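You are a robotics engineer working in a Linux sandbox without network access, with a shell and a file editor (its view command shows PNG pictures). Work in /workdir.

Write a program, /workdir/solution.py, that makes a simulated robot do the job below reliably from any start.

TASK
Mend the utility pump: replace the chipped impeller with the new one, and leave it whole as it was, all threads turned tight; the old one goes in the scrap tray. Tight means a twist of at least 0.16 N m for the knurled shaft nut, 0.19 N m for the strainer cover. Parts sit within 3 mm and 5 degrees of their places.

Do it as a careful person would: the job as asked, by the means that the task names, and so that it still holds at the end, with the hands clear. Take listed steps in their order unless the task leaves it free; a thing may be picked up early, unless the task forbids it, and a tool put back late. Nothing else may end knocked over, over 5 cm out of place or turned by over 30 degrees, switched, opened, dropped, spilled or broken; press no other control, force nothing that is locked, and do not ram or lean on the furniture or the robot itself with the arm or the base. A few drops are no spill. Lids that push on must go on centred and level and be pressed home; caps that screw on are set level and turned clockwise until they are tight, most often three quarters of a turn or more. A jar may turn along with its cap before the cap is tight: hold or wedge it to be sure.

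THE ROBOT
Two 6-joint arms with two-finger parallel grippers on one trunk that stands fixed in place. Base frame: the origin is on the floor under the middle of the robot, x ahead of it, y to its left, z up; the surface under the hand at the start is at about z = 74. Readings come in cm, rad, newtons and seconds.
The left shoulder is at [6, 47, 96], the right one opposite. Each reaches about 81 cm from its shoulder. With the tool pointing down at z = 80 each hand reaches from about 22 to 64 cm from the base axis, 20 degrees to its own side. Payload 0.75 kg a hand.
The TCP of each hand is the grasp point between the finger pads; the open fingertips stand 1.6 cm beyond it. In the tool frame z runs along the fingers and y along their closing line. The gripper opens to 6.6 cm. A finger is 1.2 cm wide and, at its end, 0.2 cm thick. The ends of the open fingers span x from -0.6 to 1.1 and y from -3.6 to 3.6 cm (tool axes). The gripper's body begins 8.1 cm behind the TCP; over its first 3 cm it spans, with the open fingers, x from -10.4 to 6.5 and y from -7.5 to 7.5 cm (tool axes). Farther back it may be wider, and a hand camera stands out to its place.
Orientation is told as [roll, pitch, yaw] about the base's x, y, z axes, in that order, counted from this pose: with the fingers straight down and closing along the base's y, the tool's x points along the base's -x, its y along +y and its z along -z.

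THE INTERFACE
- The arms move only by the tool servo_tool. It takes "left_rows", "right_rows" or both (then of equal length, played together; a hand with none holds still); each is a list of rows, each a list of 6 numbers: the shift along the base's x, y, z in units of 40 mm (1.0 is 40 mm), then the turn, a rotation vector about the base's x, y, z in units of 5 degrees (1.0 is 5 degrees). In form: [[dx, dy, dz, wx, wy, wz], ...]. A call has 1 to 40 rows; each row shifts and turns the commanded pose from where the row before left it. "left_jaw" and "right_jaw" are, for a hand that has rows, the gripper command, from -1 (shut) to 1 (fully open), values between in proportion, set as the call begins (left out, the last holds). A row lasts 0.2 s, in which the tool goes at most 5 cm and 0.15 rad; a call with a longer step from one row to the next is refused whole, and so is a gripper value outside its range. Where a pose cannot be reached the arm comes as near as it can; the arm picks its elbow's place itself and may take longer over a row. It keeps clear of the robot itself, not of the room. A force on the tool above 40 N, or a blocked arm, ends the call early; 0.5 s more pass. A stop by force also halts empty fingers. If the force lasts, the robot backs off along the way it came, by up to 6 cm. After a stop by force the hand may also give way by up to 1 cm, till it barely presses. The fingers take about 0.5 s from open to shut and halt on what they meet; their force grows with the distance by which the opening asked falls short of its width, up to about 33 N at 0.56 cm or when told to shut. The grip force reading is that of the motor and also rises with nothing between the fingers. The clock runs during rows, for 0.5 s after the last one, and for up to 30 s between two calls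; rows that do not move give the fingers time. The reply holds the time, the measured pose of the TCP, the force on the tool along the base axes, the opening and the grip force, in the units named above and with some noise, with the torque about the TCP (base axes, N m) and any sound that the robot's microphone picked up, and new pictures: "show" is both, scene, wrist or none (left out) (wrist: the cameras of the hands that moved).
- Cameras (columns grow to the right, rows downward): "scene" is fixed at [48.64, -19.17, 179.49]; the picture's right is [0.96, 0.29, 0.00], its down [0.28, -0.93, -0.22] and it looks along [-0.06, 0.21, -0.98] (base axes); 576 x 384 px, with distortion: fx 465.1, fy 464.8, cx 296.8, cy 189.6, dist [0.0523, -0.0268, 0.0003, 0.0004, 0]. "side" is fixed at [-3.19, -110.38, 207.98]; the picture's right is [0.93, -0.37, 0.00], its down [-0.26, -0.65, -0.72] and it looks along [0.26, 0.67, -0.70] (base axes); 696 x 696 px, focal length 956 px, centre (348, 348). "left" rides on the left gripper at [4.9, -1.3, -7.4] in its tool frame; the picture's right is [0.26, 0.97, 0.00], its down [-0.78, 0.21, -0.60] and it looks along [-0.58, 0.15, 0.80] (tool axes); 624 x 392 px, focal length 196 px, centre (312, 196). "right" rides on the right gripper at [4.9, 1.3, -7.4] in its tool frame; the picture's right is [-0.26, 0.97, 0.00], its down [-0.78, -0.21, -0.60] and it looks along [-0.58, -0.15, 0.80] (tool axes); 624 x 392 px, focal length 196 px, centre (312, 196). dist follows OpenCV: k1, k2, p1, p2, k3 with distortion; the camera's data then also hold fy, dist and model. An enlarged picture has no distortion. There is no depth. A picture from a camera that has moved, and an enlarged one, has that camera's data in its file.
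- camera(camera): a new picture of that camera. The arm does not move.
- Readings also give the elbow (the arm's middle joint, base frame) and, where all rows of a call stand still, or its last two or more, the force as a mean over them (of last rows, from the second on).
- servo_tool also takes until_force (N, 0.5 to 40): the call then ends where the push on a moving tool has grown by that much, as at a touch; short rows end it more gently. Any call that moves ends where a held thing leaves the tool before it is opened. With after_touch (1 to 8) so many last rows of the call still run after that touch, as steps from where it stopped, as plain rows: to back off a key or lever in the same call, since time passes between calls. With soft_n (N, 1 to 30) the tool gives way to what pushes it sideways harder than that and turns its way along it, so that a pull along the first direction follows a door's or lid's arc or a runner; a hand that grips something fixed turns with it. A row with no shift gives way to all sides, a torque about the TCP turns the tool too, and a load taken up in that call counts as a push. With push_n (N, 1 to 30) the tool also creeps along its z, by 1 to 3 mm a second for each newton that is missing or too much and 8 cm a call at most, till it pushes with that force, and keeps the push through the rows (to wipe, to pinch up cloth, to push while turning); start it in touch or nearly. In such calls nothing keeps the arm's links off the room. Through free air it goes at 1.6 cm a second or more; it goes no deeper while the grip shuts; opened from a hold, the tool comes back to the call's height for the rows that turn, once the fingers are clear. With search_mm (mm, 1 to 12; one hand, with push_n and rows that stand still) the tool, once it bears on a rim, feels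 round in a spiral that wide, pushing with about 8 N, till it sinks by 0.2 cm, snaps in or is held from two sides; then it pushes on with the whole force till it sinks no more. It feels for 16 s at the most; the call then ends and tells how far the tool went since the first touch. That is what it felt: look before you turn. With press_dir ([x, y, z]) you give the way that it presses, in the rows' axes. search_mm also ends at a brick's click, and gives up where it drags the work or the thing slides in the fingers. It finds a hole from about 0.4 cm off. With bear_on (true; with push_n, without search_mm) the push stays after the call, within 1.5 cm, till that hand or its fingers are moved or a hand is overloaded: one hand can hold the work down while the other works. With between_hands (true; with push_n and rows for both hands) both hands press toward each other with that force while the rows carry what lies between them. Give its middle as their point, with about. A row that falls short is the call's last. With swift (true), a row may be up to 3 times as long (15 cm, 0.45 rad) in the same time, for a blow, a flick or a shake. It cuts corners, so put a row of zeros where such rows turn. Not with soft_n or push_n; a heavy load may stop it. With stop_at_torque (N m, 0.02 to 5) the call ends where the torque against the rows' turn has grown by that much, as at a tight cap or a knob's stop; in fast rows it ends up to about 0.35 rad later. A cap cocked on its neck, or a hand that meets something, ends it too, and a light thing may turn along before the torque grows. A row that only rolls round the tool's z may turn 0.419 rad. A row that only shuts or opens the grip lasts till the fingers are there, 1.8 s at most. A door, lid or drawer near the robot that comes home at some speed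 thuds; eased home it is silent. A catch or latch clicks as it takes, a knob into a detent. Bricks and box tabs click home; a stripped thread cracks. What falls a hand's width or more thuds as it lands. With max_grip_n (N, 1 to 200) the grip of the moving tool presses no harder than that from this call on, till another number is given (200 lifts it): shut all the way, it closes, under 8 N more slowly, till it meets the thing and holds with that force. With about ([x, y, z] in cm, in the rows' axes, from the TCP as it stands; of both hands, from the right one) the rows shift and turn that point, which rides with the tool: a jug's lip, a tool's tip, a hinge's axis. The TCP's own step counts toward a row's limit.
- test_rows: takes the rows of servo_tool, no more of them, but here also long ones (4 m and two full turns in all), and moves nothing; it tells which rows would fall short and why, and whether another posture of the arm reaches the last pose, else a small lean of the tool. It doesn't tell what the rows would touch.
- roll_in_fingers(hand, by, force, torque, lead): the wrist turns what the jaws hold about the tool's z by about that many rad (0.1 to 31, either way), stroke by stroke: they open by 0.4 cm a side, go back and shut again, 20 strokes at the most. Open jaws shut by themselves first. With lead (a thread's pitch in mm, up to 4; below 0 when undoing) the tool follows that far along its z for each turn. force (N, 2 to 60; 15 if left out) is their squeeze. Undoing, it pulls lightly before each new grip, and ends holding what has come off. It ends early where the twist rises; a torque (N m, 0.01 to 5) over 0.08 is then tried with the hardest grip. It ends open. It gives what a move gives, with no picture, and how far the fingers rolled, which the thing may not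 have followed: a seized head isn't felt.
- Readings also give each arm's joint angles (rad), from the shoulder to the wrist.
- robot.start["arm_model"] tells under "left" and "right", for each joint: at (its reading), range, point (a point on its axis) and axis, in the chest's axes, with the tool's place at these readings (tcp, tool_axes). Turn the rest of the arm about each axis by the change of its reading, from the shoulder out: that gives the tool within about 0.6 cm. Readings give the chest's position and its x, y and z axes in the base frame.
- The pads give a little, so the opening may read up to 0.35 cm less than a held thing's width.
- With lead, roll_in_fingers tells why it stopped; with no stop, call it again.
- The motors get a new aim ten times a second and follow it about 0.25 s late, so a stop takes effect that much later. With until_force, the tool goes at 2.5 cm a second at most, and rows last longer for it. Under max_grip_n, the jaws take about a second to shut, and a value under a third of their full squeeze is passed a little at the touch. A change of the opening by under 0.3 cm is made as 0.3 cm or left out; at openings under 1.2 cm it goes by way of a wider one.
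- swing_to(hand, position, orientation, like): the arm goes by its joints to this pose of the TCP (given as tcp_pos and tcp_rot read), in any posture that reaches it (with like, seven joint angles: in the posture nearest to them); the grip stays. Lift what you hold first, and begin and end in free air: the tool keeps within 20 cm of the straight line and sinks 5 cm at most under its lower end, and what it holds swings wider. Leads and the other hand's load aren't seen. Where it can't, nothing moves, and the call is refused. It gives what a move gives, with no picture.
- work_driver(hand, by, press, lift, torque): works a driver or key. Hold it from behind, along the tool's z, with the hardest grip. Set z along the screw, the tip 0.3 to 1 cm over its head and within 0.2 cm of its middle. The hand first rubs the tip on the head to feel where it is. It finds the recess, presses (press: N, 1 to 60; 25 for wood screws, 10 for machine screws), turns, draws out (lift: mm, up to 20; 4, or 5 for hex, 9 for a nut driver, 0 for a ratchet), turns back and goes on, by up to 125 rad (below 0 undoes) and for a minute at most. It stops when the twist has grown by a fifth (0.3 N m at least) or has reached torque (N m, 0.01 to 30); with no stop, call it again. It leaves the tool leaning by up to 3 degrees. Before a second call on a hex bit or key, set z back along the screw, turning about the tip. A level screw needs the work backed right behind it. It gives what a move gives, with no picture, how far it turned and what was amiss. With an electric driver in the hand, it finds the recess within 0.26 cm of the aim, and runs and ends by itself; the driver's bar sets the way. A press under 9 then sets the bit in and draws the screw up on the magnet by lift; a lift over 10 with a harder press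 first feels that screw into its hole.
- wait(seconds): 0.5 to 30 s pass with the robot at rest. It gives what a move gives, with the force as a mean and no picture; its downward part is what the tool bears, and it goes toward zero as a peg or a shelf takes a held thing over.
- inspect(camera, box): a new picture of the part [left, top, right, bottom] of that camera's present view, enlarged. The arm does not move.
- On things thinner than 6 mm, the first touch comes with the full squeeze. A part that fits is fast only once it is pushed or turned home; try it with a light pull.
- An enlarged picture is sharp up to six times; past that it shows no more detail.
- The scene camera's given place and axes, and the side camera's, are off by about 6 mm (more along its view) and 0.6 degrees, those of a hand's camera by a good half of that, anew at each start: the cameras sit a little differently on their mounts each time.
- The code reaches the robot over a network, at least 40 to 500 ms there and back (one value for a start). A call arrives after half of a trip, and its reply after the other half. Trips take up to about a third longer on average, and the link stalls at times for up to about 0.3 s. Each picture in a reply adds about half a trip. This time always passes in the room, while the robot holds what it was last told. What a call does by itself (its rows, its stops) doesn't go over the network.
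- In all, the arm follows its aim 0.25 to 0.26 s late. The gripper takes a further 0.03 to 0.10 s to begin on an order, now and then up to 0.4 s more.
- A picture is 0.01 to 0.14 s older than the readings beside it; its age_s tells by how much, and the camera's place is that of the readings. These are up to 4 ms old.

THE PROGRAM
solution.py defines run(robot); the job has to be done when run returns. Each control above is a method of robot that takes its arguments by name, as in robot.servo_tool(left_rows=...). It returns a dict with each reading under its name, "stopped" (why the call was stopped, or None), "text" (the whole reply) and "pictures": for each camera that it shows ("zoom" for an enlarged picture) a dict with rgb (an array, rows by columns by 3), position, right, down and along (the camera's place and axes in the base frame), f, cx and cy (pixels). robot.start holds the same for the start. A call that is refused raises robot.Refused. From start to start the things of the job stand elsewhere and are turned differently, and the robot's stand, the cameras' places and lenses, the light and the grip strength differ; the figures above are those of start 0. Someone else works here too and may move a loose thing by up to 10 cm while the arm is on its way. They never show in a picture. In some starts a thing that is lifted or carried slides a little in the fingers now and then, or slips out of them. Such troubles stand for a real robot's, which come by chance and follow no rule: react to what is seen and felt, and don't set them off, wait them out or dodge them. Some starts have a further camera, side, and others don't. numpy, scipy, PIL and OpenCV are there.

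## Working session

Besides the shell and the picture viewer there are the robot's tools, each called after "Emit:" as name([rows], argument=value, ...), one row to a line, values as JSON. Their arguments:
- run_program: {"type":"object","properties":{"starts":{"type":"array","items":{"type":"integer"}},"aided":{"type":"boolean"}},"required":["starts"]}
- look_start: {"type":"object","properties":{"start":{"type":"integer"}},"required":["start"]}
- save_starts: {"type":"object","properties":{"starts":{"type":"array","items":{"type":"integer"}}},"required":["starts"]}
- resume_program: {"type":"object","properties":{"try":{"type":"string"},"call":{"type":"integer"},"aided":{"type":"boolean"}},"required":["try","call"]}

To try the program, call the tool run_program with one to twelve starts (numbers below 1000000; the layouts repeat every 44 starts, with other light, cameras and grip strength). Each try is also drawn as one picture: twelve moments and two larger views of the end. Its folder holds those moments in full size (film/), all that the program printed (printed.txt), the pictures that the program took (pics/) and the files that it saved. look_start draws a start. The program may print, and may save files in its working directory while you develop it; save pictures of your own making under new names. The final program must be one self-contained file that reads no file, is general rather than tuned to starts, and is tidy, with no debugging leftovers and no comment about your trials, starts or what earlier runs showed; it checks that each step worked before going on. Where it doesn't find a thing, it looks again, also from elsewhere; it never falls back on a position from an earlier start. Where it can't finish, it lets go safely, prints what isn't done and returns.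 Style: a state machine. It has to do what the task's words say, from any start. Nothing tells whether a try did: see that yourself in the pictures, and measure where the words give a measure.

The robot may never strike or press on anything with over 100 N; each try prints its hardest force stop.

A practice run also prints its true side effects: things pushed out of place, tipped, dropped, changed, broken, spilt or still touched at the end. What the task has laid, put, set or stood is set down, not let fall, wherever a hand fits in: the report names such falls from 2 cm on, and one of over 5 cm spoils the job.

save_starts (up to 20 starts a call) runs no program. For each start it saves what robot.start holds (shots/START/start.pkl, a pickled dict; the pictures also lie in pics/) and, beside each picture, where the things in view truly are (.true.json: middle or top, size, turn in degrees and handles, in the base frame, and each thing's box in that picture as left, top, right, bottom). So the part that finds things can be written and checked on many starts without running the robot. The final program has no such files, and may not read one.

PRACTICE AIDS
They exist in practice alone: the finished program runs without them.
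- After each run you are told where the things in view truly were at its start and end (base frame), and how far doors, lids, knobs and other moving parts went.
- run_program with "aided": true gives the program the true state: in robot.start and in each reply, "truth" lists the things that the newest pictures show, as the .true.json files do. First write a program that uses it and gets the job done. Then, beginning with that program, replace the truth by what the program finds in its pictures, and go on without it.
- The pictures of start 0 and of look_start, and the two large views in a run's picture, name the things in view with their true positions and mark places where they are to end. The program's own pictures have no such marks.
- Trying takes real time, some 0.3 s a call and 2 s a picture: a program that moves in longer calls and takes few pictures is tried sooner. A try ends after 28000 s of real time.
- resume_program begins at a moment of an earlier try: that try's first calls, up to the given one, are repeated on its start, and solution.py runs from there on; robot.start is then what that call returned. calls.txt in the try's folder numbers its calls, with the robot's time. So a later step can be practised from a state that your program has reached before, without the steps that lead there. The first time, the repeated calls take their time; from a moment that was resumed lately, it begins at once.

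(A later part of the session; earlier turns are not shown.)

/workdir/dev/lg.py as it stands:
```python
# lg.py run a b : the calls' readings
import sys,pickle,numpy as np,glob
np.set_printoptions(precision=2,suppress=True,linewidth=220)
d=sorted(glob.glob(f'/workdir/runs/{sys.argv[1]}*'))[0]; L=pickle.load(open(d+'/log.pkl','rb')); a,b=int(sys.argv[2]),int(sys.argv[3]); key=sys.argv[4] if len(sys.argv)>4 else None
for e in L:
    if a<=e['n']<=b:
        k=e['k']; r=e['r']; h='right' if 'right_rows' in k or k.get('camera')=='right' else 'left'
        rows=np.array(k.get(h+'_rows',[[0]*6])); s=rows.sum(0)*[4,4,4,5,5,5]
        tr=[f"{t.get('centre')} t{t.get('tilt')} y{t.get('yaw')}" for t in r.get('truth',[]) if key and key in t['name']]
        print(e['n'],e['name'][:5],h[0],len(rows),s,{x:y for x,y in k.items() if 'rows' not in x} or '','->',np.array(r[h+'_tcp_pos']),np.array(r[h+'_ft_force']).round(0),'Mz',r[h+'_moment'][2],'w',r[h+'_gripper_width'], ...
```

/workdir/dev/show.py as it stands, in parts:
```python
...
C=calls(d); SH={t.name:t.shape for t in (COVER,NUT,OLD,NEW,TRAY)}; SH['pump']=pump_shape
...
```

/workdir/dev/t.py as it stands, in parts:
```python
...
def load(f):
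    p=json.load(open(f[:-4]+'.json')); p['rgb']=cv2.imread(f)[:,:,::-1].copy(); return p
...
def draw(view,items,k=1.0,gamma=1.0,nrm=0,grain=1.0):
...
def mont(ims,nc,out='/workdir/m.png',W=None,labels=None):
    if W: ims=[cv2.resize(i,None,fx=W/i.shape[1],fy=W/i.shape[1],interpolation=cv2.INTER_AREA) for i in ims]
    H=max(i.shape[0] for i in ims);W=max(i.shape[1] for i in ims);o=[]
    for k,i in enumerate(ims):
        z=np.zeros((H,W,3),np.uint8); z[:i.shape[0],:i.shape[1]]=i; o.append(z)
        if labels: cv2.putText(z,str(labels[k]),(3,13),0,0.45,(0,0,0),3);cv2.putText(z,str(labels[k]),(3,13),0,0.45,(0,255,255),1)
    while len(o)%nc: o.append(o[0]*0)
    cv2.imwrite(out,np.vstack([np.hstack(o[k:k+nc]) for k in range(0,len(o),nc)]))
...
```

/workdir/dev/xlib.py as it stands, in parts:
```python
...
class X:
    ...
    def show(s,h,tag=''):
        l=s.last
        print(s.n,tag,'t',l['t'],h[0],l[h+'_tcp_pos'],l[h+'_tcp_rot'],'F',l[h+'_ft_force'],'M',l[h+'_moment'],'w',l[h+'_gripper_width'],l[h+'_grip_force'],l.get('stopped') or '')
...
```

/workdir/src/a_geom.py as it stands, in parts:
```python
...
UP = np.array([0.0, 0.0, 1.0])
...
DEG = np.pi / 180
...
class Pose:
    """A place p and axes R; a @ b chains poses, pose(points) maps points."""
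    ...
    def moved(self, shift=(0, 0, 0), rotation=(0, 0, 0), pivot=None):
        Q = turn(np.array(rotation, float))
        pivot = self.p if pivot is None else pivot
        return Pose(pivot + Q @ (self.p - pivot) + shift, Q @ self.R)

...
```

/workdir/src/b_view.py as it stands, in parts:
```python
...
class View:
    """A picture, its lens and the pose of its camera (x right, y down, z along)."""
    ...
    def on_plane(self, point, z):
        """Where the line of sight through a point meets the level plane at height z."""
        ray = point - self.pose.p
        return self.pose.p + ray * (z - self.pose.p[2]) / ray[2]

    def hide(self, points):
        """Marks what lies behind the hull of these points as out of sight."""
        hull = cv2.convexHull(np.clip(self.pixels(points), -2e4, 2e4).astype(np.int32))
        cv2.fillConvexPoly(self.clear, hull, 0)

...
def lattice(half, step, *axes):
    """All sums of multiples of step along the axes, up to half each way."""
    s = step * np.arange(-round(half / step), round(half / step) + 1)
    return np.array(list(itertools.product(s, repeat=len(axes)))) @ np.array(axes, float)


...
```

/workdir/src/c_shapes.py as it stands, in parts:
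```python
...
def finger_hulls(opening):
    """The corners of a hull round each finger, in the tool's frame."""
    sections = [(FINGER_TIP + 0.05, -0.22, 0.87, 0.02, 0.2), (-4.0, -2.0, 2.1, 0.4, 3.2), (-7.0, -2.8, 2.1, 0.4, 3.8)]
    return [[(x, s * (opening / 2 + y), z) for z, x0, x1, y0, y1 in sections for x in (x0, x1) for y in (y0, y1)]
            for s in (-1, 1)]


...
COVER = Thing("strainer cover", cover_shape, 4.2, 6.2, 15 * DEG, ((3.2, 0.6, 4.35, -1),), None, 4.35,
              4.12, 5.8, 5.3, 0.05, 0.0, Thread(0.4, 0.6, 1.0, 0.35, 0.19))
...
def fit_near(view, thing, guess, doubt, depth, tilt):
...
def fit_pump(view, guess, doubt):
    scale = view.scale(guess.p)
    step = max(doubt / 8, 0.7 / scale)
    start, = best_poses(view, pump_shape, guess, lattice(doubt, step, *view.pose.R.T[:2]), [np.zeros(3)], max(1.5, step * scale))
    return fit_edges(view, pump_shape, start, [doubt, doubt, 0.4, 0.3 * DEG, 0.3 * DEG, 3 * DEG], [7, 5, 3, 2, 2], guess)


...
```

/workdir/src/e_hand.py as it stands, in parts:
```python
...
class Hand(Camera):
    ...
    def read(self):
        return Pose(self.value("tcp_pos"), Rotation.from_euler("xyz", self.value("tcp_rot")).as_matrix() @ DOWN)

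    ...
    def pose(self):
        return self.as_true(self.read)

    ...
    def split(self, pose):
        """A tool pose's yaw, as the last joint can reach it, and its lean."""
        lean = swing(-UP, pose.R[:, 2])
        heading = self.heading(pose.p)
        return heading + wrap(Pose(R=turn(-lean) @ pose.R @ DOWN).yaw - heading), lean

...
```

```bash
cd /workdir; cat > dev/a23.py <<'E'
import sys; sys.argv=['x','032_start6']; __name__='x'
exec(open('/workdir/dev/show.py').read())
ims=[]
for n in (57,61,66,74,121):
    e,f=C[n]; v=View(load(f),Pose(*e['vpose'])); x=e['fits'][0]
    for h in finger_hulls(e['r']['left_gripper_width']): v.hide(Pose(*e['tool'])(h))
    best=None
    for z in (87.3,88.3,89.3):
      for w in lattice(8*DEG,8*DEG,*np.eye(3)[:2]):
        mid=v.on_plane(x[1]+x[2][:,2]*4.35,z+4.35); g=Pose(mid-UP*4.35).moved(rotation=w,pivot=mid)
        fit=fit_near(v,COVER,g,0.8,0.6,8*DEG)
        if best is None or fit.count>best.count: best=fit
    fp=fit_pump(v,Pose([43.75,9.48,87.23]),1.0)
    print(n,best.pose.p,best.pose.R[:,2],best.pose.tilt/DEG,best.agree,best.seen,best.errors,'pump',fp.pose.p,fp.share,'cam',v.pose.p)
    ims.append(draw(v,[(cover_shape,best.pose),(pump_shape,Pose([43.75,9.48,87.23]))]))
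mont(ims,3,W=624)
E
time python3 dev/a23.py
```

```text
57 [44.137  8.741 87.854] [ 0.079 -0.138  0.987] 9.170768701991003 [75  7] [75  9] [0.011 0.012 0.026 0.006 0.006 0.003] pump [43.706  9.496 87.24 ] 0.7349397590361446 cam [ 42.178  12.277 103.06 ]
61 [44.758  7.554 89.579] [-0.091 -0.098  0.991] 7.705661444842112 [110  21] [110  31] [0.006 0.007 0.016 0.004 0.004 0.001] pump [43.543 10.565 87.201] 0.06315789473684211 cam [ 41.016  10.298 105.309]
66 [43.544  8.78  87.818] [-0.043 -0.148  0.988] 8.845655272063835 [126  25] [126  36] [0.005 0.005 0.018 0.005 0.004 0.001] pump [43.691  9.442 87.214] 0.3238095238095238 cam [ 41.004   9.431 104.194]
74 [43.386  8.632 87.813] [-0.044 -0.148  0.988] 8.877266046086586 [99 25] [99 36] [0.005 0.005 0.023 0.004 0.003 0.001] pump [43.581  9.323 87.189] 0.32926829268292684 cam [ 41.185   9.594 109.684]
121 [43.411  8.626 87.85 ] [-0.045 -0.146  0.988] 8.801973898120385 [98 27] [98 36] [0.005 0.006 0.024 0.003 0.003 0.001] pump [43.743  9.082 87.404] 0.12195121951219512 cam [ 41.242  10.307 110.376]
real	0m45.169s
user	0m42.138s
sys	0m4.072s
```

View /workdir/m.png

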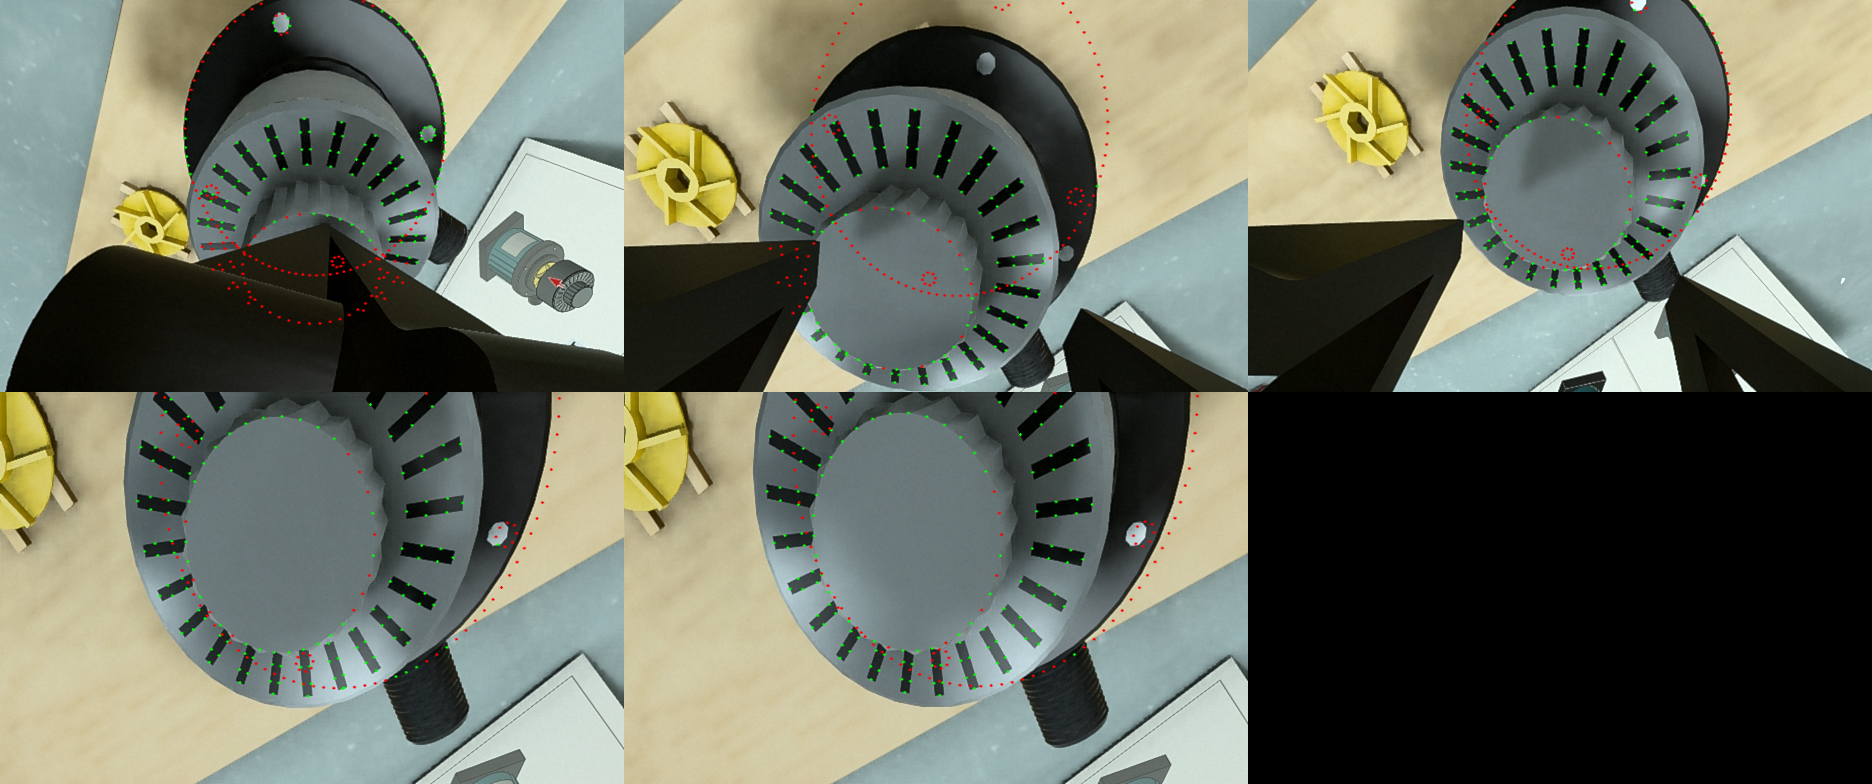

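```bash
cd /workdir; cat > dev/a24.py <<'E'
import sys; sys.argv=['x','032_start6']; __name__='x'
exec(open('/workdir/dev/show.py').read())
for n in (57,61,66):
    e,f=C[n]; print(n,f,e['k']); print(open(f[:-4]+'.json').read().replace('\n','').replace('  ','')[:700]); print(e['r']['text'][:500].replace('\n',' | '))
E
python3 dev/a24.py
```

```text
57 /workdir/runs/032_start6/pics/069_zoom.png {'camera': 'left', 'box': [134, 19, 488, 242]}
{"position": [42.33, 13.22, 103.52], "right": [0.8905, 0.453, 0.0417], "down": [0.3684, -0.7718, 0.5183], "along": [0.2669, -0.4462, -0.8542], "f": 343.8, "cx": 313.8, "cy": 311.1, "age_s": 0.063}
1.76 times; it has an f, cx and cy of its own
61 /workdir/runs/032_start6/pics/074_zoom.png {'camera': 'left', 'box': [167, 20, 452, 199]}
{"position": [40.69, 11.29, 105.52], "right": [0.5585, 0.8263, 0.0734], "down": [0.6647, -0.4987, 0.5562], "along": [0.4962, -0.2619, -0.8278], "f": 428.2, "cx": 317.5, "cy": 385.4, "age_s": 0.091}
2.19 times; it has an f, cx and cy of its own
66 /workdir/runs/032_start6/pics/080_zoom.png {'camera': 'left', 'box': [138, 9, 481, 225]}
{"position": [40.76, 10.36, 104.48], "right": [0.5571, 0.8273, 0.0726], "down": [0.662, -0.4952, 0.5626], "along": [0.5014, -0.2654, -0.8235], "f": 354.9, "cx": 316.5, "cy": 339.4, "age_s": 0.066}
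1.81 times; it has an f, cx and cy of its own
```

```bash
cd /workdir; cat > dev/jumps.py <<'E'
import sys,pickle,glob,numpy as np
np.set_printoptions(precision=2,suppress=True,linewidth=220)
tot=0
for pat in sys.argv[1:]:
  for d in sorted(glob.glob(f'/workdir/runs/{pat}*')):
    try: L=pickle.load(open(d+'/log.pkl','rb'))
    except Exception: continue
    for i,e in enumerate(L):
        if e.get('side') not in ('left','right') or not e.get('fits'): continue
        prev=L[i-1]
        for x in e['fits']:
            tot+=1
            dp=x[1]-x[4]
            if x[0]==e.get('load'): continue
            searched=prev['name'] in('inspect','camera') and not prev.get('fits') and prev['name']=='inspect'
            if not searched and (np.linalg.norm(dp)>0.7 or x[3]<0.45): print(d[-11:],e['n'],x[0][:8],'d',dp,'sh%.2f'%x[3],'prev',prev['name'],'age',[p['age_s'] for p in e['pics'].values()])
print(tot)
E
python3 dev/jumps.py 031 032 | grep -v "start6 " | head -90
```

```text
031_start11 226 scrap tr d [1.36 0.71 0.25] sh0.57 prev camera age [0.049]
031_start11 234 scrap tr d [ 1.19 -0.23  0.34] sh0.83 prev camera age [0.04]
031_start11 258 chipped  d [-0.64 -0.75  0.02] sh0.77 prev inspect age [0.043]
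031_start11 266 new impe d [-0.04  0.68  0.75] sh0.93 prev camera age [0.035]
031_start16 249 scrap tr d [0.77 0.87 0.12] sh0.79 prev camera age [0.03]
031_start16 269 scrap tr d [-1.    0.08 -0.37] sh0.87 prev servo_tool age [0.037]
031_start16 270 chipped  d [-0.69 -0.2  -0.12] sh0.81 prev inspect age [0.015]
/031_start2 24 strainer d [-0.12  0.26 -0.85] sh0.81 prev servo_tool age [0.034]
/031_start2 237 chipped  d [-0.89 -0.35 -0.08] sh0.80 prev inspect age [0.025]
/031_start2 245 new impe d [0.74 1.46 0.75] sh0.88 prev camera age [0.047]
/031_start5 231 scrap tr d [-1.19  1.36  0.29] sh0.65 prev camera age [0.024]
/031_start5 239 scrap tr d [-1.05  1.41  0.27] sh0.66 prev camera age [0.041]
/031_start5 248 scrap tr d [ 0.99 -0.44  0.07] sh0.78 prev camera age [0.023]
/031_start5 273 new impe d [-0.68 -0.31  1.61] sh0.78 prev camera age [0.025]
/031_start5 278 new impe d [-0.9   0.59 -0.91] sh0.91 prev servo_tool age [0.03]
/031_start5 333 shaft nu d [ 0.89 -0.09 -1.67] sh0.09 prev inspect age [0.05]
/031_start5 334 shaft nu d [ 0.59 -0.63 -2.47] sh0.24 prev inspect age [0.05]
/031_start5 335 shaft nu d [-0.19 -0.93  2.26] sh0.11 prev inspect age [0.026]
/031_start5 343 shaft nu d [ 0.57 -0.24  0.12] sh0.14 prev inspect age [0.041]
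/031_start5 344 shaft nu d [-0.3  -1.02  2.37] sh0.13 prev inspect age [0.027]
/031_start5 345 shaft nu d [-0.66 -0.07  2.79] sh0.14 prev inspect age [0.027]
/031_start5 350 shaft nu d [-1.49 -0.89  2.67] sh0.16 prev inspect age [0.043]
/031_start5 351 shaft nu d [-0.27  0.89  2.5 ] sh0.10 prev inspect age [0.029]
/031_start5 352 shaft nu d [ 0.31  0.67 -0.26] sh0.21 prev inspect age [0.039]
/031_start5 360 shaft nu d [0.02 0.95 1.8 ] sh0.12 prev inspect age [0.05]
/031_start5 361 shaft nu d [ 0.49 -0.3  -1.92] sh0.28 prev inspect age [0.033]
/031_start5 362 shaft nu d [ 1.19 -0.02 -1.31] sh0.09 prev inspect age [0.036]
/031_start5 367 shaft nu d [ 1.07 -0.41 -1.46] sh0.22 prev inspect age [0.048]
/031_start5 368 shaft nu d [-0.38 -0.67 -2.07] sh0.11 prev inspect age [0.024]
/031_start5 369 shaft nu d [-0.03 -1.08  1.25] sh0.11 prev inspect age [0.044]
/031_start5 377 shaft nu d [ 1.02  0.3  -2.33] sh0.10 prev inspect age [0.039]
/031_start5 378 shaft nu d [0.28 0.67 1.8 ] sh0.11 prev inspect age [0.025]
/031_start5 379 shaft nu d [ 0.34  0.63 -1.26] sh0.20 prev inspect age [0.045]
/031_start5 384 shaft nu d [ 0.57 -0.63 -1.9 ] sh0.23 prev inspect age [0.051]
/031_start5 385 shaft nu d [ 0.4  -0.75  0.94] sh0.12 prev inspect age [0.047]
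/031_start5 386 shaft nu d [-0.39  0.16 -0.74] sh0.09 prev inspect age [0.023]
/031_start5 393 shaft nu d [-0.53 -0.73 -2.93] sh0.09 prev camera age [0.026]
/031_start5 394 shaft nu d [-1.67 -0.88  2.83] sh0.16 prev inspect age [0.025]
/031_start5 395 shaft nu d [-2.37  1.4   2.07] sh0.09 prev inspect age [0.041]
/031_start5 396 shaft nu d [ 1.11  0.11 -1.1 ] sh0.12 prev inspect age [0.034]
/031_start5 401 shaft nu d [0.48 0.67 1.66] sh0.14 prev inspect age [0.04]
/031_start5 402 shaft nu d [ 1.14 -0.55 -1.64] sh0.25 prev inspect age [0.046]
/031_start5 403 shaft nu d [ 0.98 -0.07 -0.72] sh0.09 prev inspect age [0.052]
/031_start5 410 shaft nu d [-1.47  1.13  1.01] sh0.11 prev camera age [0.04]
/031_start5 411 shaft nu d [-1.85 -0.65  1.56] sh0.10 prev inspect age [0.027]
/031_start5 412 shaft nu d [-0.14 -0.91  2.07] sh0.14 prev inspect age [0.023]
/031_start5 413 shaft nu d [-1.28  0.81  1.77] sh0.08 prev inspect age [0.032]
/031_start5 417 shaft nu d [-1.93  1.58  2.27] sh0.14 prev camera age [0.029]
/031_start5 418 shaft nu d [ 0.08 -1.16  0.78] sh0.11 prev inspect age [0.048]
/031_start5 419 shaft nu d [ 0.72 -0.47 -2.35] sh0.27 prev inspect age [0.035]
/031_start5 420 shaft nu d [ 0.94 -0.08 -0.49] sh0.09 prev inspect age [0.034]
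/031_start5 428 shaft nu d [ 0.84 -0.29 -1.96] sh0.12 prev inspect age [0.049]
/031_start5 429 shaft nu d [-0.21  1.07  2.18] sh0.12 prev inspect age [0.055]
/031_start5 430 shaft nu d [ 1.52  0.25 -2.85] sh0.24 prev inspect age [0.048]
/031_start5 435 shaft nu d [-1.49 -0.74  2.19] sh0.13 prev inspect age [0.027]
/031_start5 436 shaft nu d [-0.14  0.87  2.18] sh0.15 prev inspect age [0.05]
/031_start5 437 shaft nu d [ 1.62  0.56 -2.96] sh0.27 prev inspect age [0.056]
/031_start5 444 shaft nu d [ 0.72 -0.22 -2.2 ] sh0.11 prev camera age [0.032]
/031_start5 445 shaft nu d [-0.48  0.35 -0.59] sh0.13 prev inspect age [0.028]
/031_start5 446 shaft nu d [ 1.91 -0.39 -2.3 ] sh0.09 prev inspect age [0.027]
/031_start5 447 shaft nu d [ 1.58 -0.24 -3.1 ] sh0.28 prev inspect age [0.023]
/031_start8 242 scrap tr d [0.96 0.41 0.32] sh0.87 prev camera age [0.018]
/031_start8 267 new impe d [0.09 0.63 0.7 ] sh0.93 prev camera age [0.03]
032_start10 245 scrap tr d [ 2.33 -0.2   0.04] sh0.78 prev camera age [0.054]
032_start10 274 new impe d [0.03 0.05 0.78] sh0.94 prev camera age [0.025]
032_start14 25 strainer d [ 0.   -0.01  0.7 ] sh0.96 prev servo_tool age [0.042]
032_start14 198 chipped  d [0.14 0.28 1.03] sh0.06 prev servo_tool age [0.032]
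032_start14 230 scrap tr d [ 2.06  0.27 -0.16] sh0.76 prev camera age [0.023]
032_start14 256 new impe d [-0.05  0.16  0.77] sh0.91 prev camera age [0.03]
032_start14 286 new impe d [-0.05  0.16  0.72] sh0.91 prev camera age [0.053]
032_start14 290 new impe d [-0.15  0.11  0.7 ] sh0.90 prev camera age [0.04]
032_start15 26 scrap tr d [-0.71 -3.08  0.77] sh0.32 prev camera age [0.107]
032_start15 27 scrap tr d [-1.33 -2.85 -3.05] sh0.34 prev inspect age [0.115]
032_start15 28 scrap tr d [ 1.01  2.62 -0.21] sh0.60 prev inspect age [0.114]
032_start15 33 scrap tr d [ 0.27 -0.21 -0.66] sh0.85 prev camera age [0.094]
032_start15 230 scrap tr d [ 1.91 -0.61 -0.09] sh0.77 prev camera age [0.095]
032_start15 258 new impe d [-0.13  0.22  1.05] sh0.95 prev camera age [0.093]
032_start17 218 scrap tr d [ 1.3  -1.17  0.06] sh0.67 prev camera age [0.037]
032_start17 221 scrap tr d [-0.59 -0.49 -0.47] sh0.97 prev servo_tool age [0.019]
032_start17 248 new impe d [0.01 0.11 0.71] sh0.95 prev camera age [0.026]
032_start18 234 scrap tr d [ 0.8  -0.06 -0.49] sh0.76 prev camera age [0.036]
032_start18 243 scrap tr d [ 1.01  0.02 -0.45] sh0.79 prev camera age [0.043]
032_start18 267 new impe d [0.01 0.06 0.78] sh0.95 prev camera age [0.036]
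032_start19 226 scrap tr d [ 1.3   0.25 -0.85] sh0.83 prev camera age [0.047]
032_start19 251 new impe d [-0.14  0.08  0.71] sh0.86 prev camera age [0.014]
/032_start3 201 chipped  d [ 0.86 -0.96  1.35] sh0.82 prev camera age [0.023]
/032_start3 230 scrap tr d [2.09 0.48 0.8 ] sh0.75 prev camera age [0.027]
/032_start3 233 scrap tr d [-0.32 -0.87 -0.77] sh0.64 prev servo_tool age [0.033]
/032_start3 251 chipped  d [-0.35  0.85  0.33] sh0.77 prev inspect age [0.043]
/032_start3 258 new impe d [0.04 0.05 0.83] sh0.95 prev camera age [0.031]
```

```bash
cd /workdir; sed -n '22,75p' runs/032_start56/trace.txt | cut -c1-200; head -12 runs/032_start56/printed.txt
```

```text
29 t27    level [2]  r [38.12 -0.21 94.73] y-102 [ 2.6 -1.8] F[13. 20.  4.] Mz-0.09 w5.81 
30 t27     fit_thing strainer cover [38.32 -0.13 87.12] y-0 t0.3 [113  30] sh0.95 | [38.5, 0.0, 90.3] [87.2, 93.4] y-90.0 t0
30 t27     fit_pump [38.34 -0.08 87.15] y-1 t0.0 [36 10] sh0.84 [0.01 0.01 0.04]
31 t27     fit_thing strainer cover [38.31 -0.11 87.12] y-0 t0.3 [113  29] sh0.95 | [38.5, 0.0, 90.3] [87.2, 93.4] y-90.0 t0
31 t27     fit_pump [38.33 -0.07 87.14] y-1 t0.0 [36  9] sh0.82 [0.01 0.01 0.05]
32 t29    level [1]  r [38.07 -0.32 96.05] y-102 [ 2.1 -1.4] F[-11. -17.  -5.] Mz-0.08 w5.81 
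48 t46    settle [16] True r [38.36 -0.12 93.72] y-102 [ 2.3 -1.3] F[-0.  1.  3.] Mz0.06 w5.81 
49 t47    grab [1] True r [38.29 -0.09 93.68] y-102 [ 2.1 -1.3] F[2. 4. 4.] Mz0.05 w4.09 | [38.5, 0.0, 90.3] [87.2, 93.4] y-90.0 t0
50 t53    roll [1]  r [38.37 -0.12 93.86] y211 [2.5 0. ] F[1. 1. 1.] Mz-0.15 w4.06 | [38.5, 0.0, 90.6] [87.6, 93.7] y-134.0 t0
51 t55    let_go [1]  r [38.38 -0.32 96.09] y212 [ 2.2 -0.2] F[-11. -16.  -5.] Mz-0.1 w5.78 
52 t58    roll [1]  r [38.38 -0.18 96.06] y-101 [ 2.  -1.3] F[-3. -6.  0.] Mz0.09 w5.78 
53 t58     fit_thing strainer cover [38.34 -0.13 87.48] y1 t0.2 [119  25] sh0.93 | [38.5, 0.0, 90.6] [87.6, 93.7] y-134.0 t0
53 t58     fit_pump [38.37 -0.07 87.17] y-0 t0.0 [38 10] sh0.84 [0.01 0.01 0.05]
53 t58    level [0]  r [38.38 -0.18 96.06] y-101 [ 2.  -1.3] F[-3. -6.  0.] Mz0.09 w5.78 
54 t60    settle [1] True r [38.37 -0.13 93.94] y-101 [ 1.4 -0.9] F[12. 16.  2.] Mz0.08 w5.78 
55 t62    grab [1] True r [38.27 -0.11 93.93] y-101 [ 1.6 -0.9] F[-2. -4. -0.] Mz0.0 w4.16 | [38.5, 0.0, 90.6] [87.6, 93.7] y-134.0 t0
56 t67    roll [1]  r [38.33 -0.38 95.18] y212 [ 2.3 -0.1] F[-6. -7. -2.] Mz-0.06 w4.16 | [38.6, -0.1, 91.9] [88.3, 95.5] y179.0 t5
57 t70    comes_away [1] True r [38.32 -0.41 97.64] y213 [ 2.3 -0.2] F[-3. -5. -0.] Mz0.08 w4.16 | [38.7, 0.0, 94.5] [90.9, 98.1] y179.0 t5
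60 t73 STATE park cover real 69
60 t73    free_spot [0] ([ 40.18 -22.05  75.4 ], 2.41)  
61 t74    go [1]  r [ 38.4   -0.36 100.13] y213 [ 5.  -2.4] F[18. 25. 15.] Mz0.1 w4.16 | [38.7, 0.0, 96.5] [92.7, 100.4] y179.0 t8
62 t74   STOP stopped in row 1 (right hand): the force on the tool passed its limit at 40 N (the readings are from after the
62 t74    go [1] stopped in row 1 (right hand): the force on the tool passed its limit at 40 N (the readings are from after the stop); th r [38.2  -0.6  99.28] y213 [ 3.3 -1.2] F[16. 23. 14.] Mz0.02 w
62 t74 STATE park cover real 71
62 t74    free_spot [0] ([ 40.18 -22.05  75.4 ], 2.41)  
63 t75    go [1]  r [38.34 -0.43 99.23] y213 [ 3.8 -1.5] F[ 8. 10.  4.] Mz0.02 w4.16 | [38.7, 0.0, 96.0] [92.3, 99.8] y179.0 t7
64 t76    go [1]  r [38.22 -0.61 99.27] y212 [ 3.3 -1.2] F[17. 24. 14.] Mz0.08 w4.16 | [38.6, -0.2, 96.1] [92.3, 99.8] y178.0 t7
65 t77    go [1]  r [38.29 -0.57 99.21] y208 [ 3.4 -1.2] F[4. 7. 0.] Mz0.13 w4.16 | [38.7, -0.2, 96.0] [92.3, 99.7] y175.0 t7
66 t78    go [1]  r [38.37 -0.99 99.19] y204 [ 2.6 -1.1] F[12. 18.  9.] Mz0.16 w4.16 | [38.8, -0.7, 96.0] [92.4, 99.7] y171.0 t6
67 t78    go [1]  r [38.61 -1.31 99.25] y201 [ 2.3 -0.8] F[10. 15.  7.] Mz0.11 w4.16 | [38.9, -1.0, 96.0] [92.4, 99.6] y167.0 t5
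68 t78     fit_board [29 45 13 33] d[-0.06 -0.08 -0.06] [0.4 0.2 0.3] err[0.3 0.2 0.1]
69 t80   STOP stopped in row 2 (right hand): the force on the tool passed its limit at 40 N (the readings are from after the
69 t80    go [1] stopped in row 2 (right hand): the force on the tool passed its limit at 40 N (the readings are from after the stop); th r [38.46 -1.25 98.97] y200 [ 1.2 -0.5] F[15. 22. 14.] Mz-0.01 
69 t80 STATE park cover real 76
69 t80    free_spot [0] ([ 40.18 -22.05  75.4 ], 2.41)  
70 t81    go [1]  r [38.48 -1.21 98.86] y200 [ 1.3 -0.6] F[20. 27. 16.] Mz0.01 w4.16 | [38.9, -1.2, 95.6] [92.0, 99.1] y168.0 t5
71 t81    go [1]  r [38.46 -1.28 98.85] y197 [ 1.  -0.4] F[13. 18.  9.] Mz0.07 w4.16 | [38.8, -1.3, 95.5] [92.0, 99.1] y165.0 t4
72 t82   STOP stopped in row 2 (right hand): the force on the tool passed its limit at 40 N (the readings are from after the
72 t82    go [1] stopped in row 2 (right hand): the force on the tool passed its limit at 40 N (the readings are from after the stop); th r [38.36 -1.71 98.57] y194 [-0.3  0.2] F[ 6. 10.  6.] Mz-0.08 
72 t82 STATE park cover real 79
72 t82    free_spot [0] ([ 40.18 -22.05  75.4 ], 2.41)  
73 t83    go [1]  r [38.44 -1.61 98.55] y195 [-0.2  0.1] F[7. 8. 4.] Mz-0.12 w4.16 | [38.7, -1.7, 95.2] [91.8, 98.6] y162.0 t3
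74 t84    go [1]  r [38.38 -1.68 98.55] y195 [-0.3  0.3] F[20. 28. 16.] Mz0.03 w4.16 | [38.7, -1.7, 95.2] [91.8, 98.6] y162.0 t3
75 t85   STOP stopped in row 2 (right hand): the force on the tool passed its limit at 40 N (the readings are from after the
75 t85    go [1] stopped in row 2 (right hand): the force on the tool passed its limit at 40 N (the readings are from after the stop); th r [38.26 -1.89 98.26] y194 [-1.1  0.8] F[11. 15.  9.] Mz-0.09 
75 t85 STATE park cover real 81
75 t85    free_spot [0] ([ 40.18 -22.05  75.4 ], 2.41)  
76 t86   STOP stopped in row 2 (right hand): the force on the tool passed its limit at 40 N (the readings are from after the
76 t86    go [1] stopped in row 2 (right hand): the force on the tool passed its limit at 40 N (the readings are from after the stop); th r [37.92 -2.22 97.19] y194 [-3.2  2.5] F[18. 24. 14.] Mz0.07 w
76 t86 STATE park cover real 82
76 t86    free_spot [0] ([ 40.18 -22.05  75.4 ], 2.41)  
77 t88   STOP stopped in row 2 (right hand): the force on the tool passed its limit at 40 N (the readings are from after the
77 t88    go [1] stopped in row 2 (right hand): the force on the tool passed its limit at 40 N (the readings are from after the stop); th r [37.71 -2.22 96.7 ] y194 [-3.8  3.2] F[18. 26. 14.] Mz-0.01 
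77 t88    free_spot [0] ([ 40.18 -22.05  75.4 ], 2.41)  
[0 t0 r0] survey
[24 t18 r21] unscrew cover
[60 t73 r69] park cover
park cover: the right hand was stopped on its way.
[62 t74 r71] park cover
park cover: the right hand was stopped on its way.
[69 t80 r76] park cover
park cover: the right hand was stopped on its way.
[72 t82 r79] park cover
park cover: the right hand was stopped on its way.
[75 t85 r81] park cover
park cover: the right hand was stopped on its way.
```

```bash
cd /workdir; python3 dev/lg.py 032_start4 460 465 cover; ls runs/032_start4/pics | tail -4; for s in 9 18 10 14; do echo == $s; grep -B1 -v "^\[" runs/032_start$s/printed.txt | head -12; done
```

```text
460 servo l 3 [0. 0. 0. 0. 0. 0.] {'left_jaw': -1.0} -> [39.61 35.12 81.79] [-0. -0.  5.] Mz -0.02 w 4.19 [39.6, 34.7, 78.5] t0 y40.0 
461 servo l 5 [ 0.   0.   3.9 -0.   0.  -0. ]  -> [39.08 35.29 84.69] [ 0.  1. -6.] Mz -0.07 w 4.19 [39.0, 35.0, 81.3] t1 y40.0 
462 servo l 3 [ 0.27 -0.09  1.   -0.    0.    0.  ]  -> [39.36 35.2  85.66] [-0.  0. -6.] Mz -0.01 w 4.32 [39.3, 34.9, 81.3] t1 y40.0 
463 inspe l 1 [0 0 0 0 0 0] {'camera': 'left', 'box': [163, 57, 461, 244]} -> [39.36 35.2  85.66] [-0.  0. -6.] Mz -0.01 w 4.32 [39.3, 35.2, 78.9] t6 y40.0 
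504_zoom.json
504_zoom.png
511_zoom.json
511_zoom.png
== 9
[226 t420 r385] scrap old
scrap old: the scrap tray isn't where it was.
--
[544 t1038 r1004] withdraw
The new impeller is in, nut and cover are tight, and the old impeller lies in the scrap tray.
== 18
[219 t328 r311] scrap old
scrap old: the scrap tray isn't where it was.
--
[229 t339 r323] scrap old
scrap old: the scrap tray isn't where it was.
--
[525 t826 r891] withdraw
The new impeller is in, nut and cover are tight, and the old impeller lies in the scrap tray.
== 10
[186 t328 r316] fetch old
fetch old: the fingers didn't get the chipped impeller.
--
[531 t925 r931] withdraw
The new impeller is in, nut and cover are tight, and the old impeller lies in the scrap tray.
== 14
[186 t313 r307] fetch old
fetch old: the chipped impeller isn't where it was.
--
[250 t391 r371] fetch new
fetch new: the fingers didn't get the new impeller.
--
[559 t912 r930] withdraw
The new impeller is in, nut and cover are tight, and the old impeller lies in the scrap tray.
```

```bash
cd /workdir; cat > dev/el.py <<'E'
# el.py run a b : calls with elbow angle and text remarks
import sys,pickle,numpy as np,glob
np.set_printoptions(precision=2,suppress=True,linewidth=220)
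d=sorted(glob.glob(f'/workdir/runs/{sys.argv[1]}*'))[0]; L=pickle.load(open(d+'/log.pkl','rb')); a,b=int(sys.argv[2]),int(sys.argv[3])
for e in L:
    if a<=e['n']<=b and e['name']=='servo_tool':
        k=e['k']; r=e['r']; h='right' if 'right_rows' in k else 'left'
        rows=np.array(k[h+'_rows']); s=rows.sum(0)*[4,4,4,5,5,5]
        rem=[l[:150] for l in r['text'].split('\n') if not l.startswith(('left','right','t:','chest'))]
        print(e['n'],h[0],len(rows),s.round(2),'push' if 'push_n' in k else '','->',np.array(r[h+'_tcp_pos']),(np.array(r[h+'_tcp_rot'])*57.3).round(1),np.array(r[h+'_ft_force']).round(0),'el',r[h+'_joint angles'][3],*rem)
E
python3 dev/el.py 032_start56 26 66
```

```text
26 r 2 [-0.04 -0.   -1.6  -4.17  2.79  0.01]  -> [38.94 -0.63 96.14] [   0.8   -0.3 -100.8] [-2. -4.  1.] el 0.394
28 r 2 [0.   0.   0.   1.79 0.03 0.21]  -> [38.66 -0.37 94.73] [  -0.1    0.1 -100.6] [13. 20.  2.] el 0.503
29 r 2 [ 0.    0.    0.    1.33 -0.61  0.05]  -> [38.58 -0.45 94.75] [   0.3    1.8 -100.6] [13. 20.  4.] el 0.618
32 r 2 [ 0.    0.    0.   -1.4   1.    0.03]  -> [38.53 -0.56 96.07] [   0.     1.2 -100.6] [-11. -17.  -5.] el 0.525
33 r 5 [ 0.14  0.1  -1.2   0.   -0.    0.  ]  -> [38.71 -0.31 95.09] [   0.2    1.6 -100.6] [1. 3. 4.] el 0.559
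34 r 4 [-0.01 -0.1  -1.16  0.   -0.   -0.  ]  -> [38.69 -0.45 93.11] [  -0.2    0.9 -100.6] [11. 16.  6.] el 0.635
35 r 2 [ 0.01  0.02  0.23  0.   -0.    0.  ]  -> [38.6  -0.52 93.29] [  -0.4    0.6 -100.6] [ -7. -10.  -5.] el 0.627
36 r 2 [ 0.09  0.08  0.11  0.   -0.    0.  ]  -> [38.69 -0.45 93.95] [  -0.2    1.1 -100.6] [ -8. -10.  -2.] el 0.604
37 r 2 [ 0.01  0.02 -0.36  0.   -0.    0.  ]  -> [38.79 -0.32 93.93] [   0.1    1.5 -100.6] [-3. -2.  2.] el 0.602
38 r 3 [-0.07 -0.09 -0.46  0.   -0.    0.  ]  -> [38.78 -0.33 93.11] [  -0.1    1.3 -100.6] [10. 16.  7.] el 0.634
39 r 2 [-0.06 -0.08  0.23  0.   -0.    0.  ]  -> [38.77 -0.34 93.11] [  -0.1    1.4 -100.6] [10. 15.  4.] el 0.639
40 r 2 [-0.05 -0.08  0.35  0.   -0.   -0.  ]  -> [38.65 -0.48 93.12] [  -0.3    0.9 -100.6] [ 7. 11.  1.] el 0.639
41 r 2 [ 0.05  0.04  0.34  0.   -0.    0.  ]  -> [38.61 -0.67 93.38] [  -0.5    0.5 -100.6] [-6. -8. -4.] el 0.628
42 r 2 [ 0.08  0.2   0.    0.   -0.   -0.  ]  -> [38.69 -0.58 93.84] [  -0.3    0.8 -100.6] [ -8. -12.  -4.] el 0.611
43 r 2 [ 0.01  0.12 -0.28  0.   -0.    0.  ]  -> [38.77 -0.44 93.95] [  -0.2    1.2 -100.6] [-5. -9. -1.] el 0.6
44 r 2 [-0.05  0.01 -0.36  0.   -0.    0.  ]  -> [38.81 -0.37 93.42] [  -0.1    1.3 -100.6] [6. 7. 2.] el 0.621
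45 r 2 [-0.09 -0.05  0.    0.   -0.   -0.  ]  -> [38.78 -0.44 93.14] [  -0.2    1.1 -100.6] [ 8. 10.  2.] el 0.632
46 r 2 [-0.06  0.01  0.21  0.   -0.    0.  ]  -> [38.73 -0.5  93.23] [  -0.3    0.8 -100.6] [ -8. -12.  -4.] el 0.627
47 r 2 [-0.02  0.06  0.15  0.   -0.   -0.  ]  -> [38.76 -0.45 93.71] [  -0.2    1.1 -100.6] [-11. -17.  -4.] el 0.607
48 r 2 [-0.04  0.01 -0.19  0.   -0.   -0.  ]  -> [38.82 -0.36 93.74] [  -0.1    1.4 -100.6] [-0.  1.  3.] el 0.609
49 r 3 [0. 0. 0. 0. 0. 0.]  -> [38.75 -0.33 93.7 ] [  -0.1    1.3 -100.6] [2. 4. 4.] el 0.609
50 r 23 [  0.     0.     0.35  -3.52 -19.72 313.34]  -> [38.83 -0.36 93.88] [  -2.    -0.2 -147.4] [1. 1. 1.] el 0.571
51 r 7 [ 0.  0.  2.  0. -0. -0.]  -> [38.84 -0.56 96.11] [  -1.6   -0.1 -147.2] [-11. -16.  -5.] el 0.44
52 r 15 [   0.      0.      0.      3.51   19.68 -312.75]  -> [38.84 -0.42 96.08] [ -0.1   1.1 -99.8] [-3. -6.  0.] el 0.449
54 r 5 [-0.08 -0.02 -1.2   0.    0.   -0.  ]  -> [38.83 -0.37 93.96] [ -0.4   0.4 -99.9] [12. 16.  2.] el 0.534
55 r 3 [0. 0. 0. 0. 0. 0.]  -> [38.73 -0.35 93.95] [  -0.4    0.7 -100.2] [-2. -4. -0.] el 0.562
56 r 23 [  0.     0.     0.35  -3.52 -19.72 313.34]  -> [38.79 -0.62 95.2 ] [  -1.8   -0.1 -146.7] [-6. -7. -2.] el 0.525
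57 r 10 [0. 0. 0. 0. 0. 0.] push -> [38.78 -0.65 97.66] [  -1.7   -0.1 -146.3] [-3. -5. -0.] el 0.241
58 r 5 [ 0.    0.    1.88  1.01 -0.67 -0.01]  -> [38.78 -0.63 97.69] [  -1.7   -0.1 -146.3] [-3. -5.  0.] el 0.239
59 r 5 [ 0.   -0.01  1.85  1.03 -0.68 -0.01]  -> [38.74 -0.68 98.11] [  -1.8    0.2 -146.3] [-2. -4.  1.] el 0.225
60 r 4 [ 0.02  0.02  1.43  1.   -0.66 -0.01]  -> [38.66 -0.84 99.03] [  -1.9    0.8 -146.3] [-1. -2. -0.] el 0.215
61 r 2 [ 0.    0.    1.45  3.98 -2.63 -0.33]  -> [ 38.86  -0.6  100.15] [  -2.8    3.2 -146.3] [18. 25. 15.] el 0.066
62 r 27 [   1.99  -21.51    0.     -7.63   17.65 -175.72]  -> [38.66 -0.84 99.3 ] [  -2.     1.3 -146.3] [16. 23. 14.] el 0.087 stops so far: 1, the hardest at 40 N stopped in row 1 (right hand): the force on the tool passed its limit at 40 N (the readings are from after the stop); the commanded pose is now the me
63 r 2 [ 0.    0.    1.18  6.06 -4.04 -0.06]  -> [38.8  -0.67 99.25] [  -2.3    1.8 -146.3] [ 8. 10.  4.] el 0.098 stops so far: 1, the hardest at 40 N
64 r 26 [   1.85  -21.68    1.23   -7.58    5.09 -176.3 ]  -> [38.68 -0.85 99.29] [  -2.1    1.3 -147.4] [17. 24. 14.] el 0.087 stops so far: 1, the hardest at 40 N
65 r 26 [   1.97  -21.5     1.19   -7.58    5.06 -175.22]  -> [38.75 -0.81 99.23] [  -2.2    1.2 -151. ] [4. 7. 0.] el 0.101 stops so far: 1, the hardest at 40 N
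66 r 25 [   1.9   -21.54   -5.35   -7.51    4.86 -172.03]  -> [38.83 -1.23 99.21] [  -1.6    0.6 -154.4] [12. 18.  9.] el 0.094 stops so far: 1, the hardest at 40 N
```

```bash
cd /workdir; cat > dev/a25.py <<'E'
import sys,pickle,glob,numpy as np
np.set_printoptions(precision=2,suppress=True,linewidth=220)
for d in sorted(glob.glob('/workdir/runs/03[0-2]*')):
    L=pickle.load(open(d+'/log.pkl','rb')); S=[e for e in L if e['name']=='servo_tool']; out=[]
    for i,e in enumerate(S[:-2]):
        k=e['k']
        if k.get('push_n')==3 and k.get('press_dir')==[0,0,1]:
            h='right' if 'right_rows' in k else 'left'; z=[S[j]['r'][h+'_tcp_pos'][2] for j in (i-1,i,i+1,i+2)]
            c=[np.array(S[j]['k'].get(h+'_rows',[[0]*6])).sum(0)[2]*4 for j in (i+1,i+2)]
            if z[1]-z[0]>0.4: out.append(f"up {z[1]-z[0]:.1f} el{e['r'][h+'_joint angles'][3]:.2f} cmd {c[0]:.1f}>{z[2]-z[1]:.1f}")
    print(d[-11:],' | '.join(out), 'min el', min(min(e['r']['left_joint angles'][3],e['r']['right_joint angles'][3]) for e in S))
E
python3 dev/a25.py
```

```text
/030_start1 up 2.2 el0.95 cmd 3.3>3.5 | up 1.8 el1.02 cmd 1.0>1.0 min el 0.487
030_start12 up 2.0 el0.27 cmd 2.0>-0.1 | up 4.0 el0.35 cmd -0.9>-0.7 min el 0.215
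030_start13 up 2.4 el0.82 cmd 2.4>2.7 | up 1.6 el0.93 cmd 1.1>1.0 min el 0.456
/030_start7 up 1.3 el1.42 cmd 4.1>3.7 | up 0.9 el1.47 cmd 2.0>1.7 min el 0.386
031_start11 up 2.3 el0.94 cmd 3.1>3.4 | up 1.7 el1.00 cmd 1.3>1.2 min el 0.534
031_start14  min el 1.216
031_start16 up 1.6 el1.12 cmd 3.5>3.5 | up 1.0 el1.22 cmd 1.9>1.6 min el 0.483
/031_start2 up 1.5 el1.23 cmd 3.9>3.5 | up 1.2 el1.29 cmd 1.7>1.2 min el 0.426
/031_start5 up 1.3 el1.35 cmd 3.9>3.5 | up 1.0 el1.42 cmd 2.0>1.5 min el 0.562
/031_start8 up 1.8 el1.16 cmd 3.5>3.3 | up 1.1 el1.22 cmd 1.7>1.5 min el 0.469
032_start10 up 1.2 el1.41 cmd 4.2>3.9 | up 0.8 el1.47 cmd 2.2>1.9 min el 0.44
032_start14 up 2.5 el0.93 cmd 2.3>2.4 | up 1.9 el1.06 cmd 1.0>0.9 min el 0.51
032_start15 up 2.4 el0.99 cmd 2.8>3.0 | up 1.7 el1.10 cmd 1.3>1.3 min el 0.407
032_start17 up 1.4 el1.26 cmd 4.0>3.9 | up 1.2 el1.32 cmd 1.6>1.2 min el 0.382
032_start18 up 2.5 el0.97 cmd 2.5>2.7 | up 1.7 el1.05 cmd 1.1>1.1 min el 0.421
032_start19 up 2.5 el0.90 cmd 2.5>2.6 | up 1.8 el0.98 cmd 1.3>1.7 min el 0.534
/032_start3 up 1.5 el1.25 cmd 4.0>3.7 | up 1.2 el1.31 cmd 1.7>1.4 min el 0.442
/032_start4 up 1.7 el1.15 cmd 3.8>3.8 | up 1.2 el1.22 cmd 1.7>1.3 min el 0.504
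/032_start5 up 1.2 el1.37 cmd 4.1>3.8 | up 0.9 el1.44 cmd 2.2>1.8 min el 0.531
032_start56 up 2.5 el0.24 cmd 1.9>0.0 min el 0.066
/032_start6 up 2.1 el0.94 cmd 3.3>1.8 min el 0.305
/032_start9 up 1.5 el1.19 cmd 3.9>3.8 | up 1.0 el1.27 cmd 1.9>1.5 min el 0.466
```

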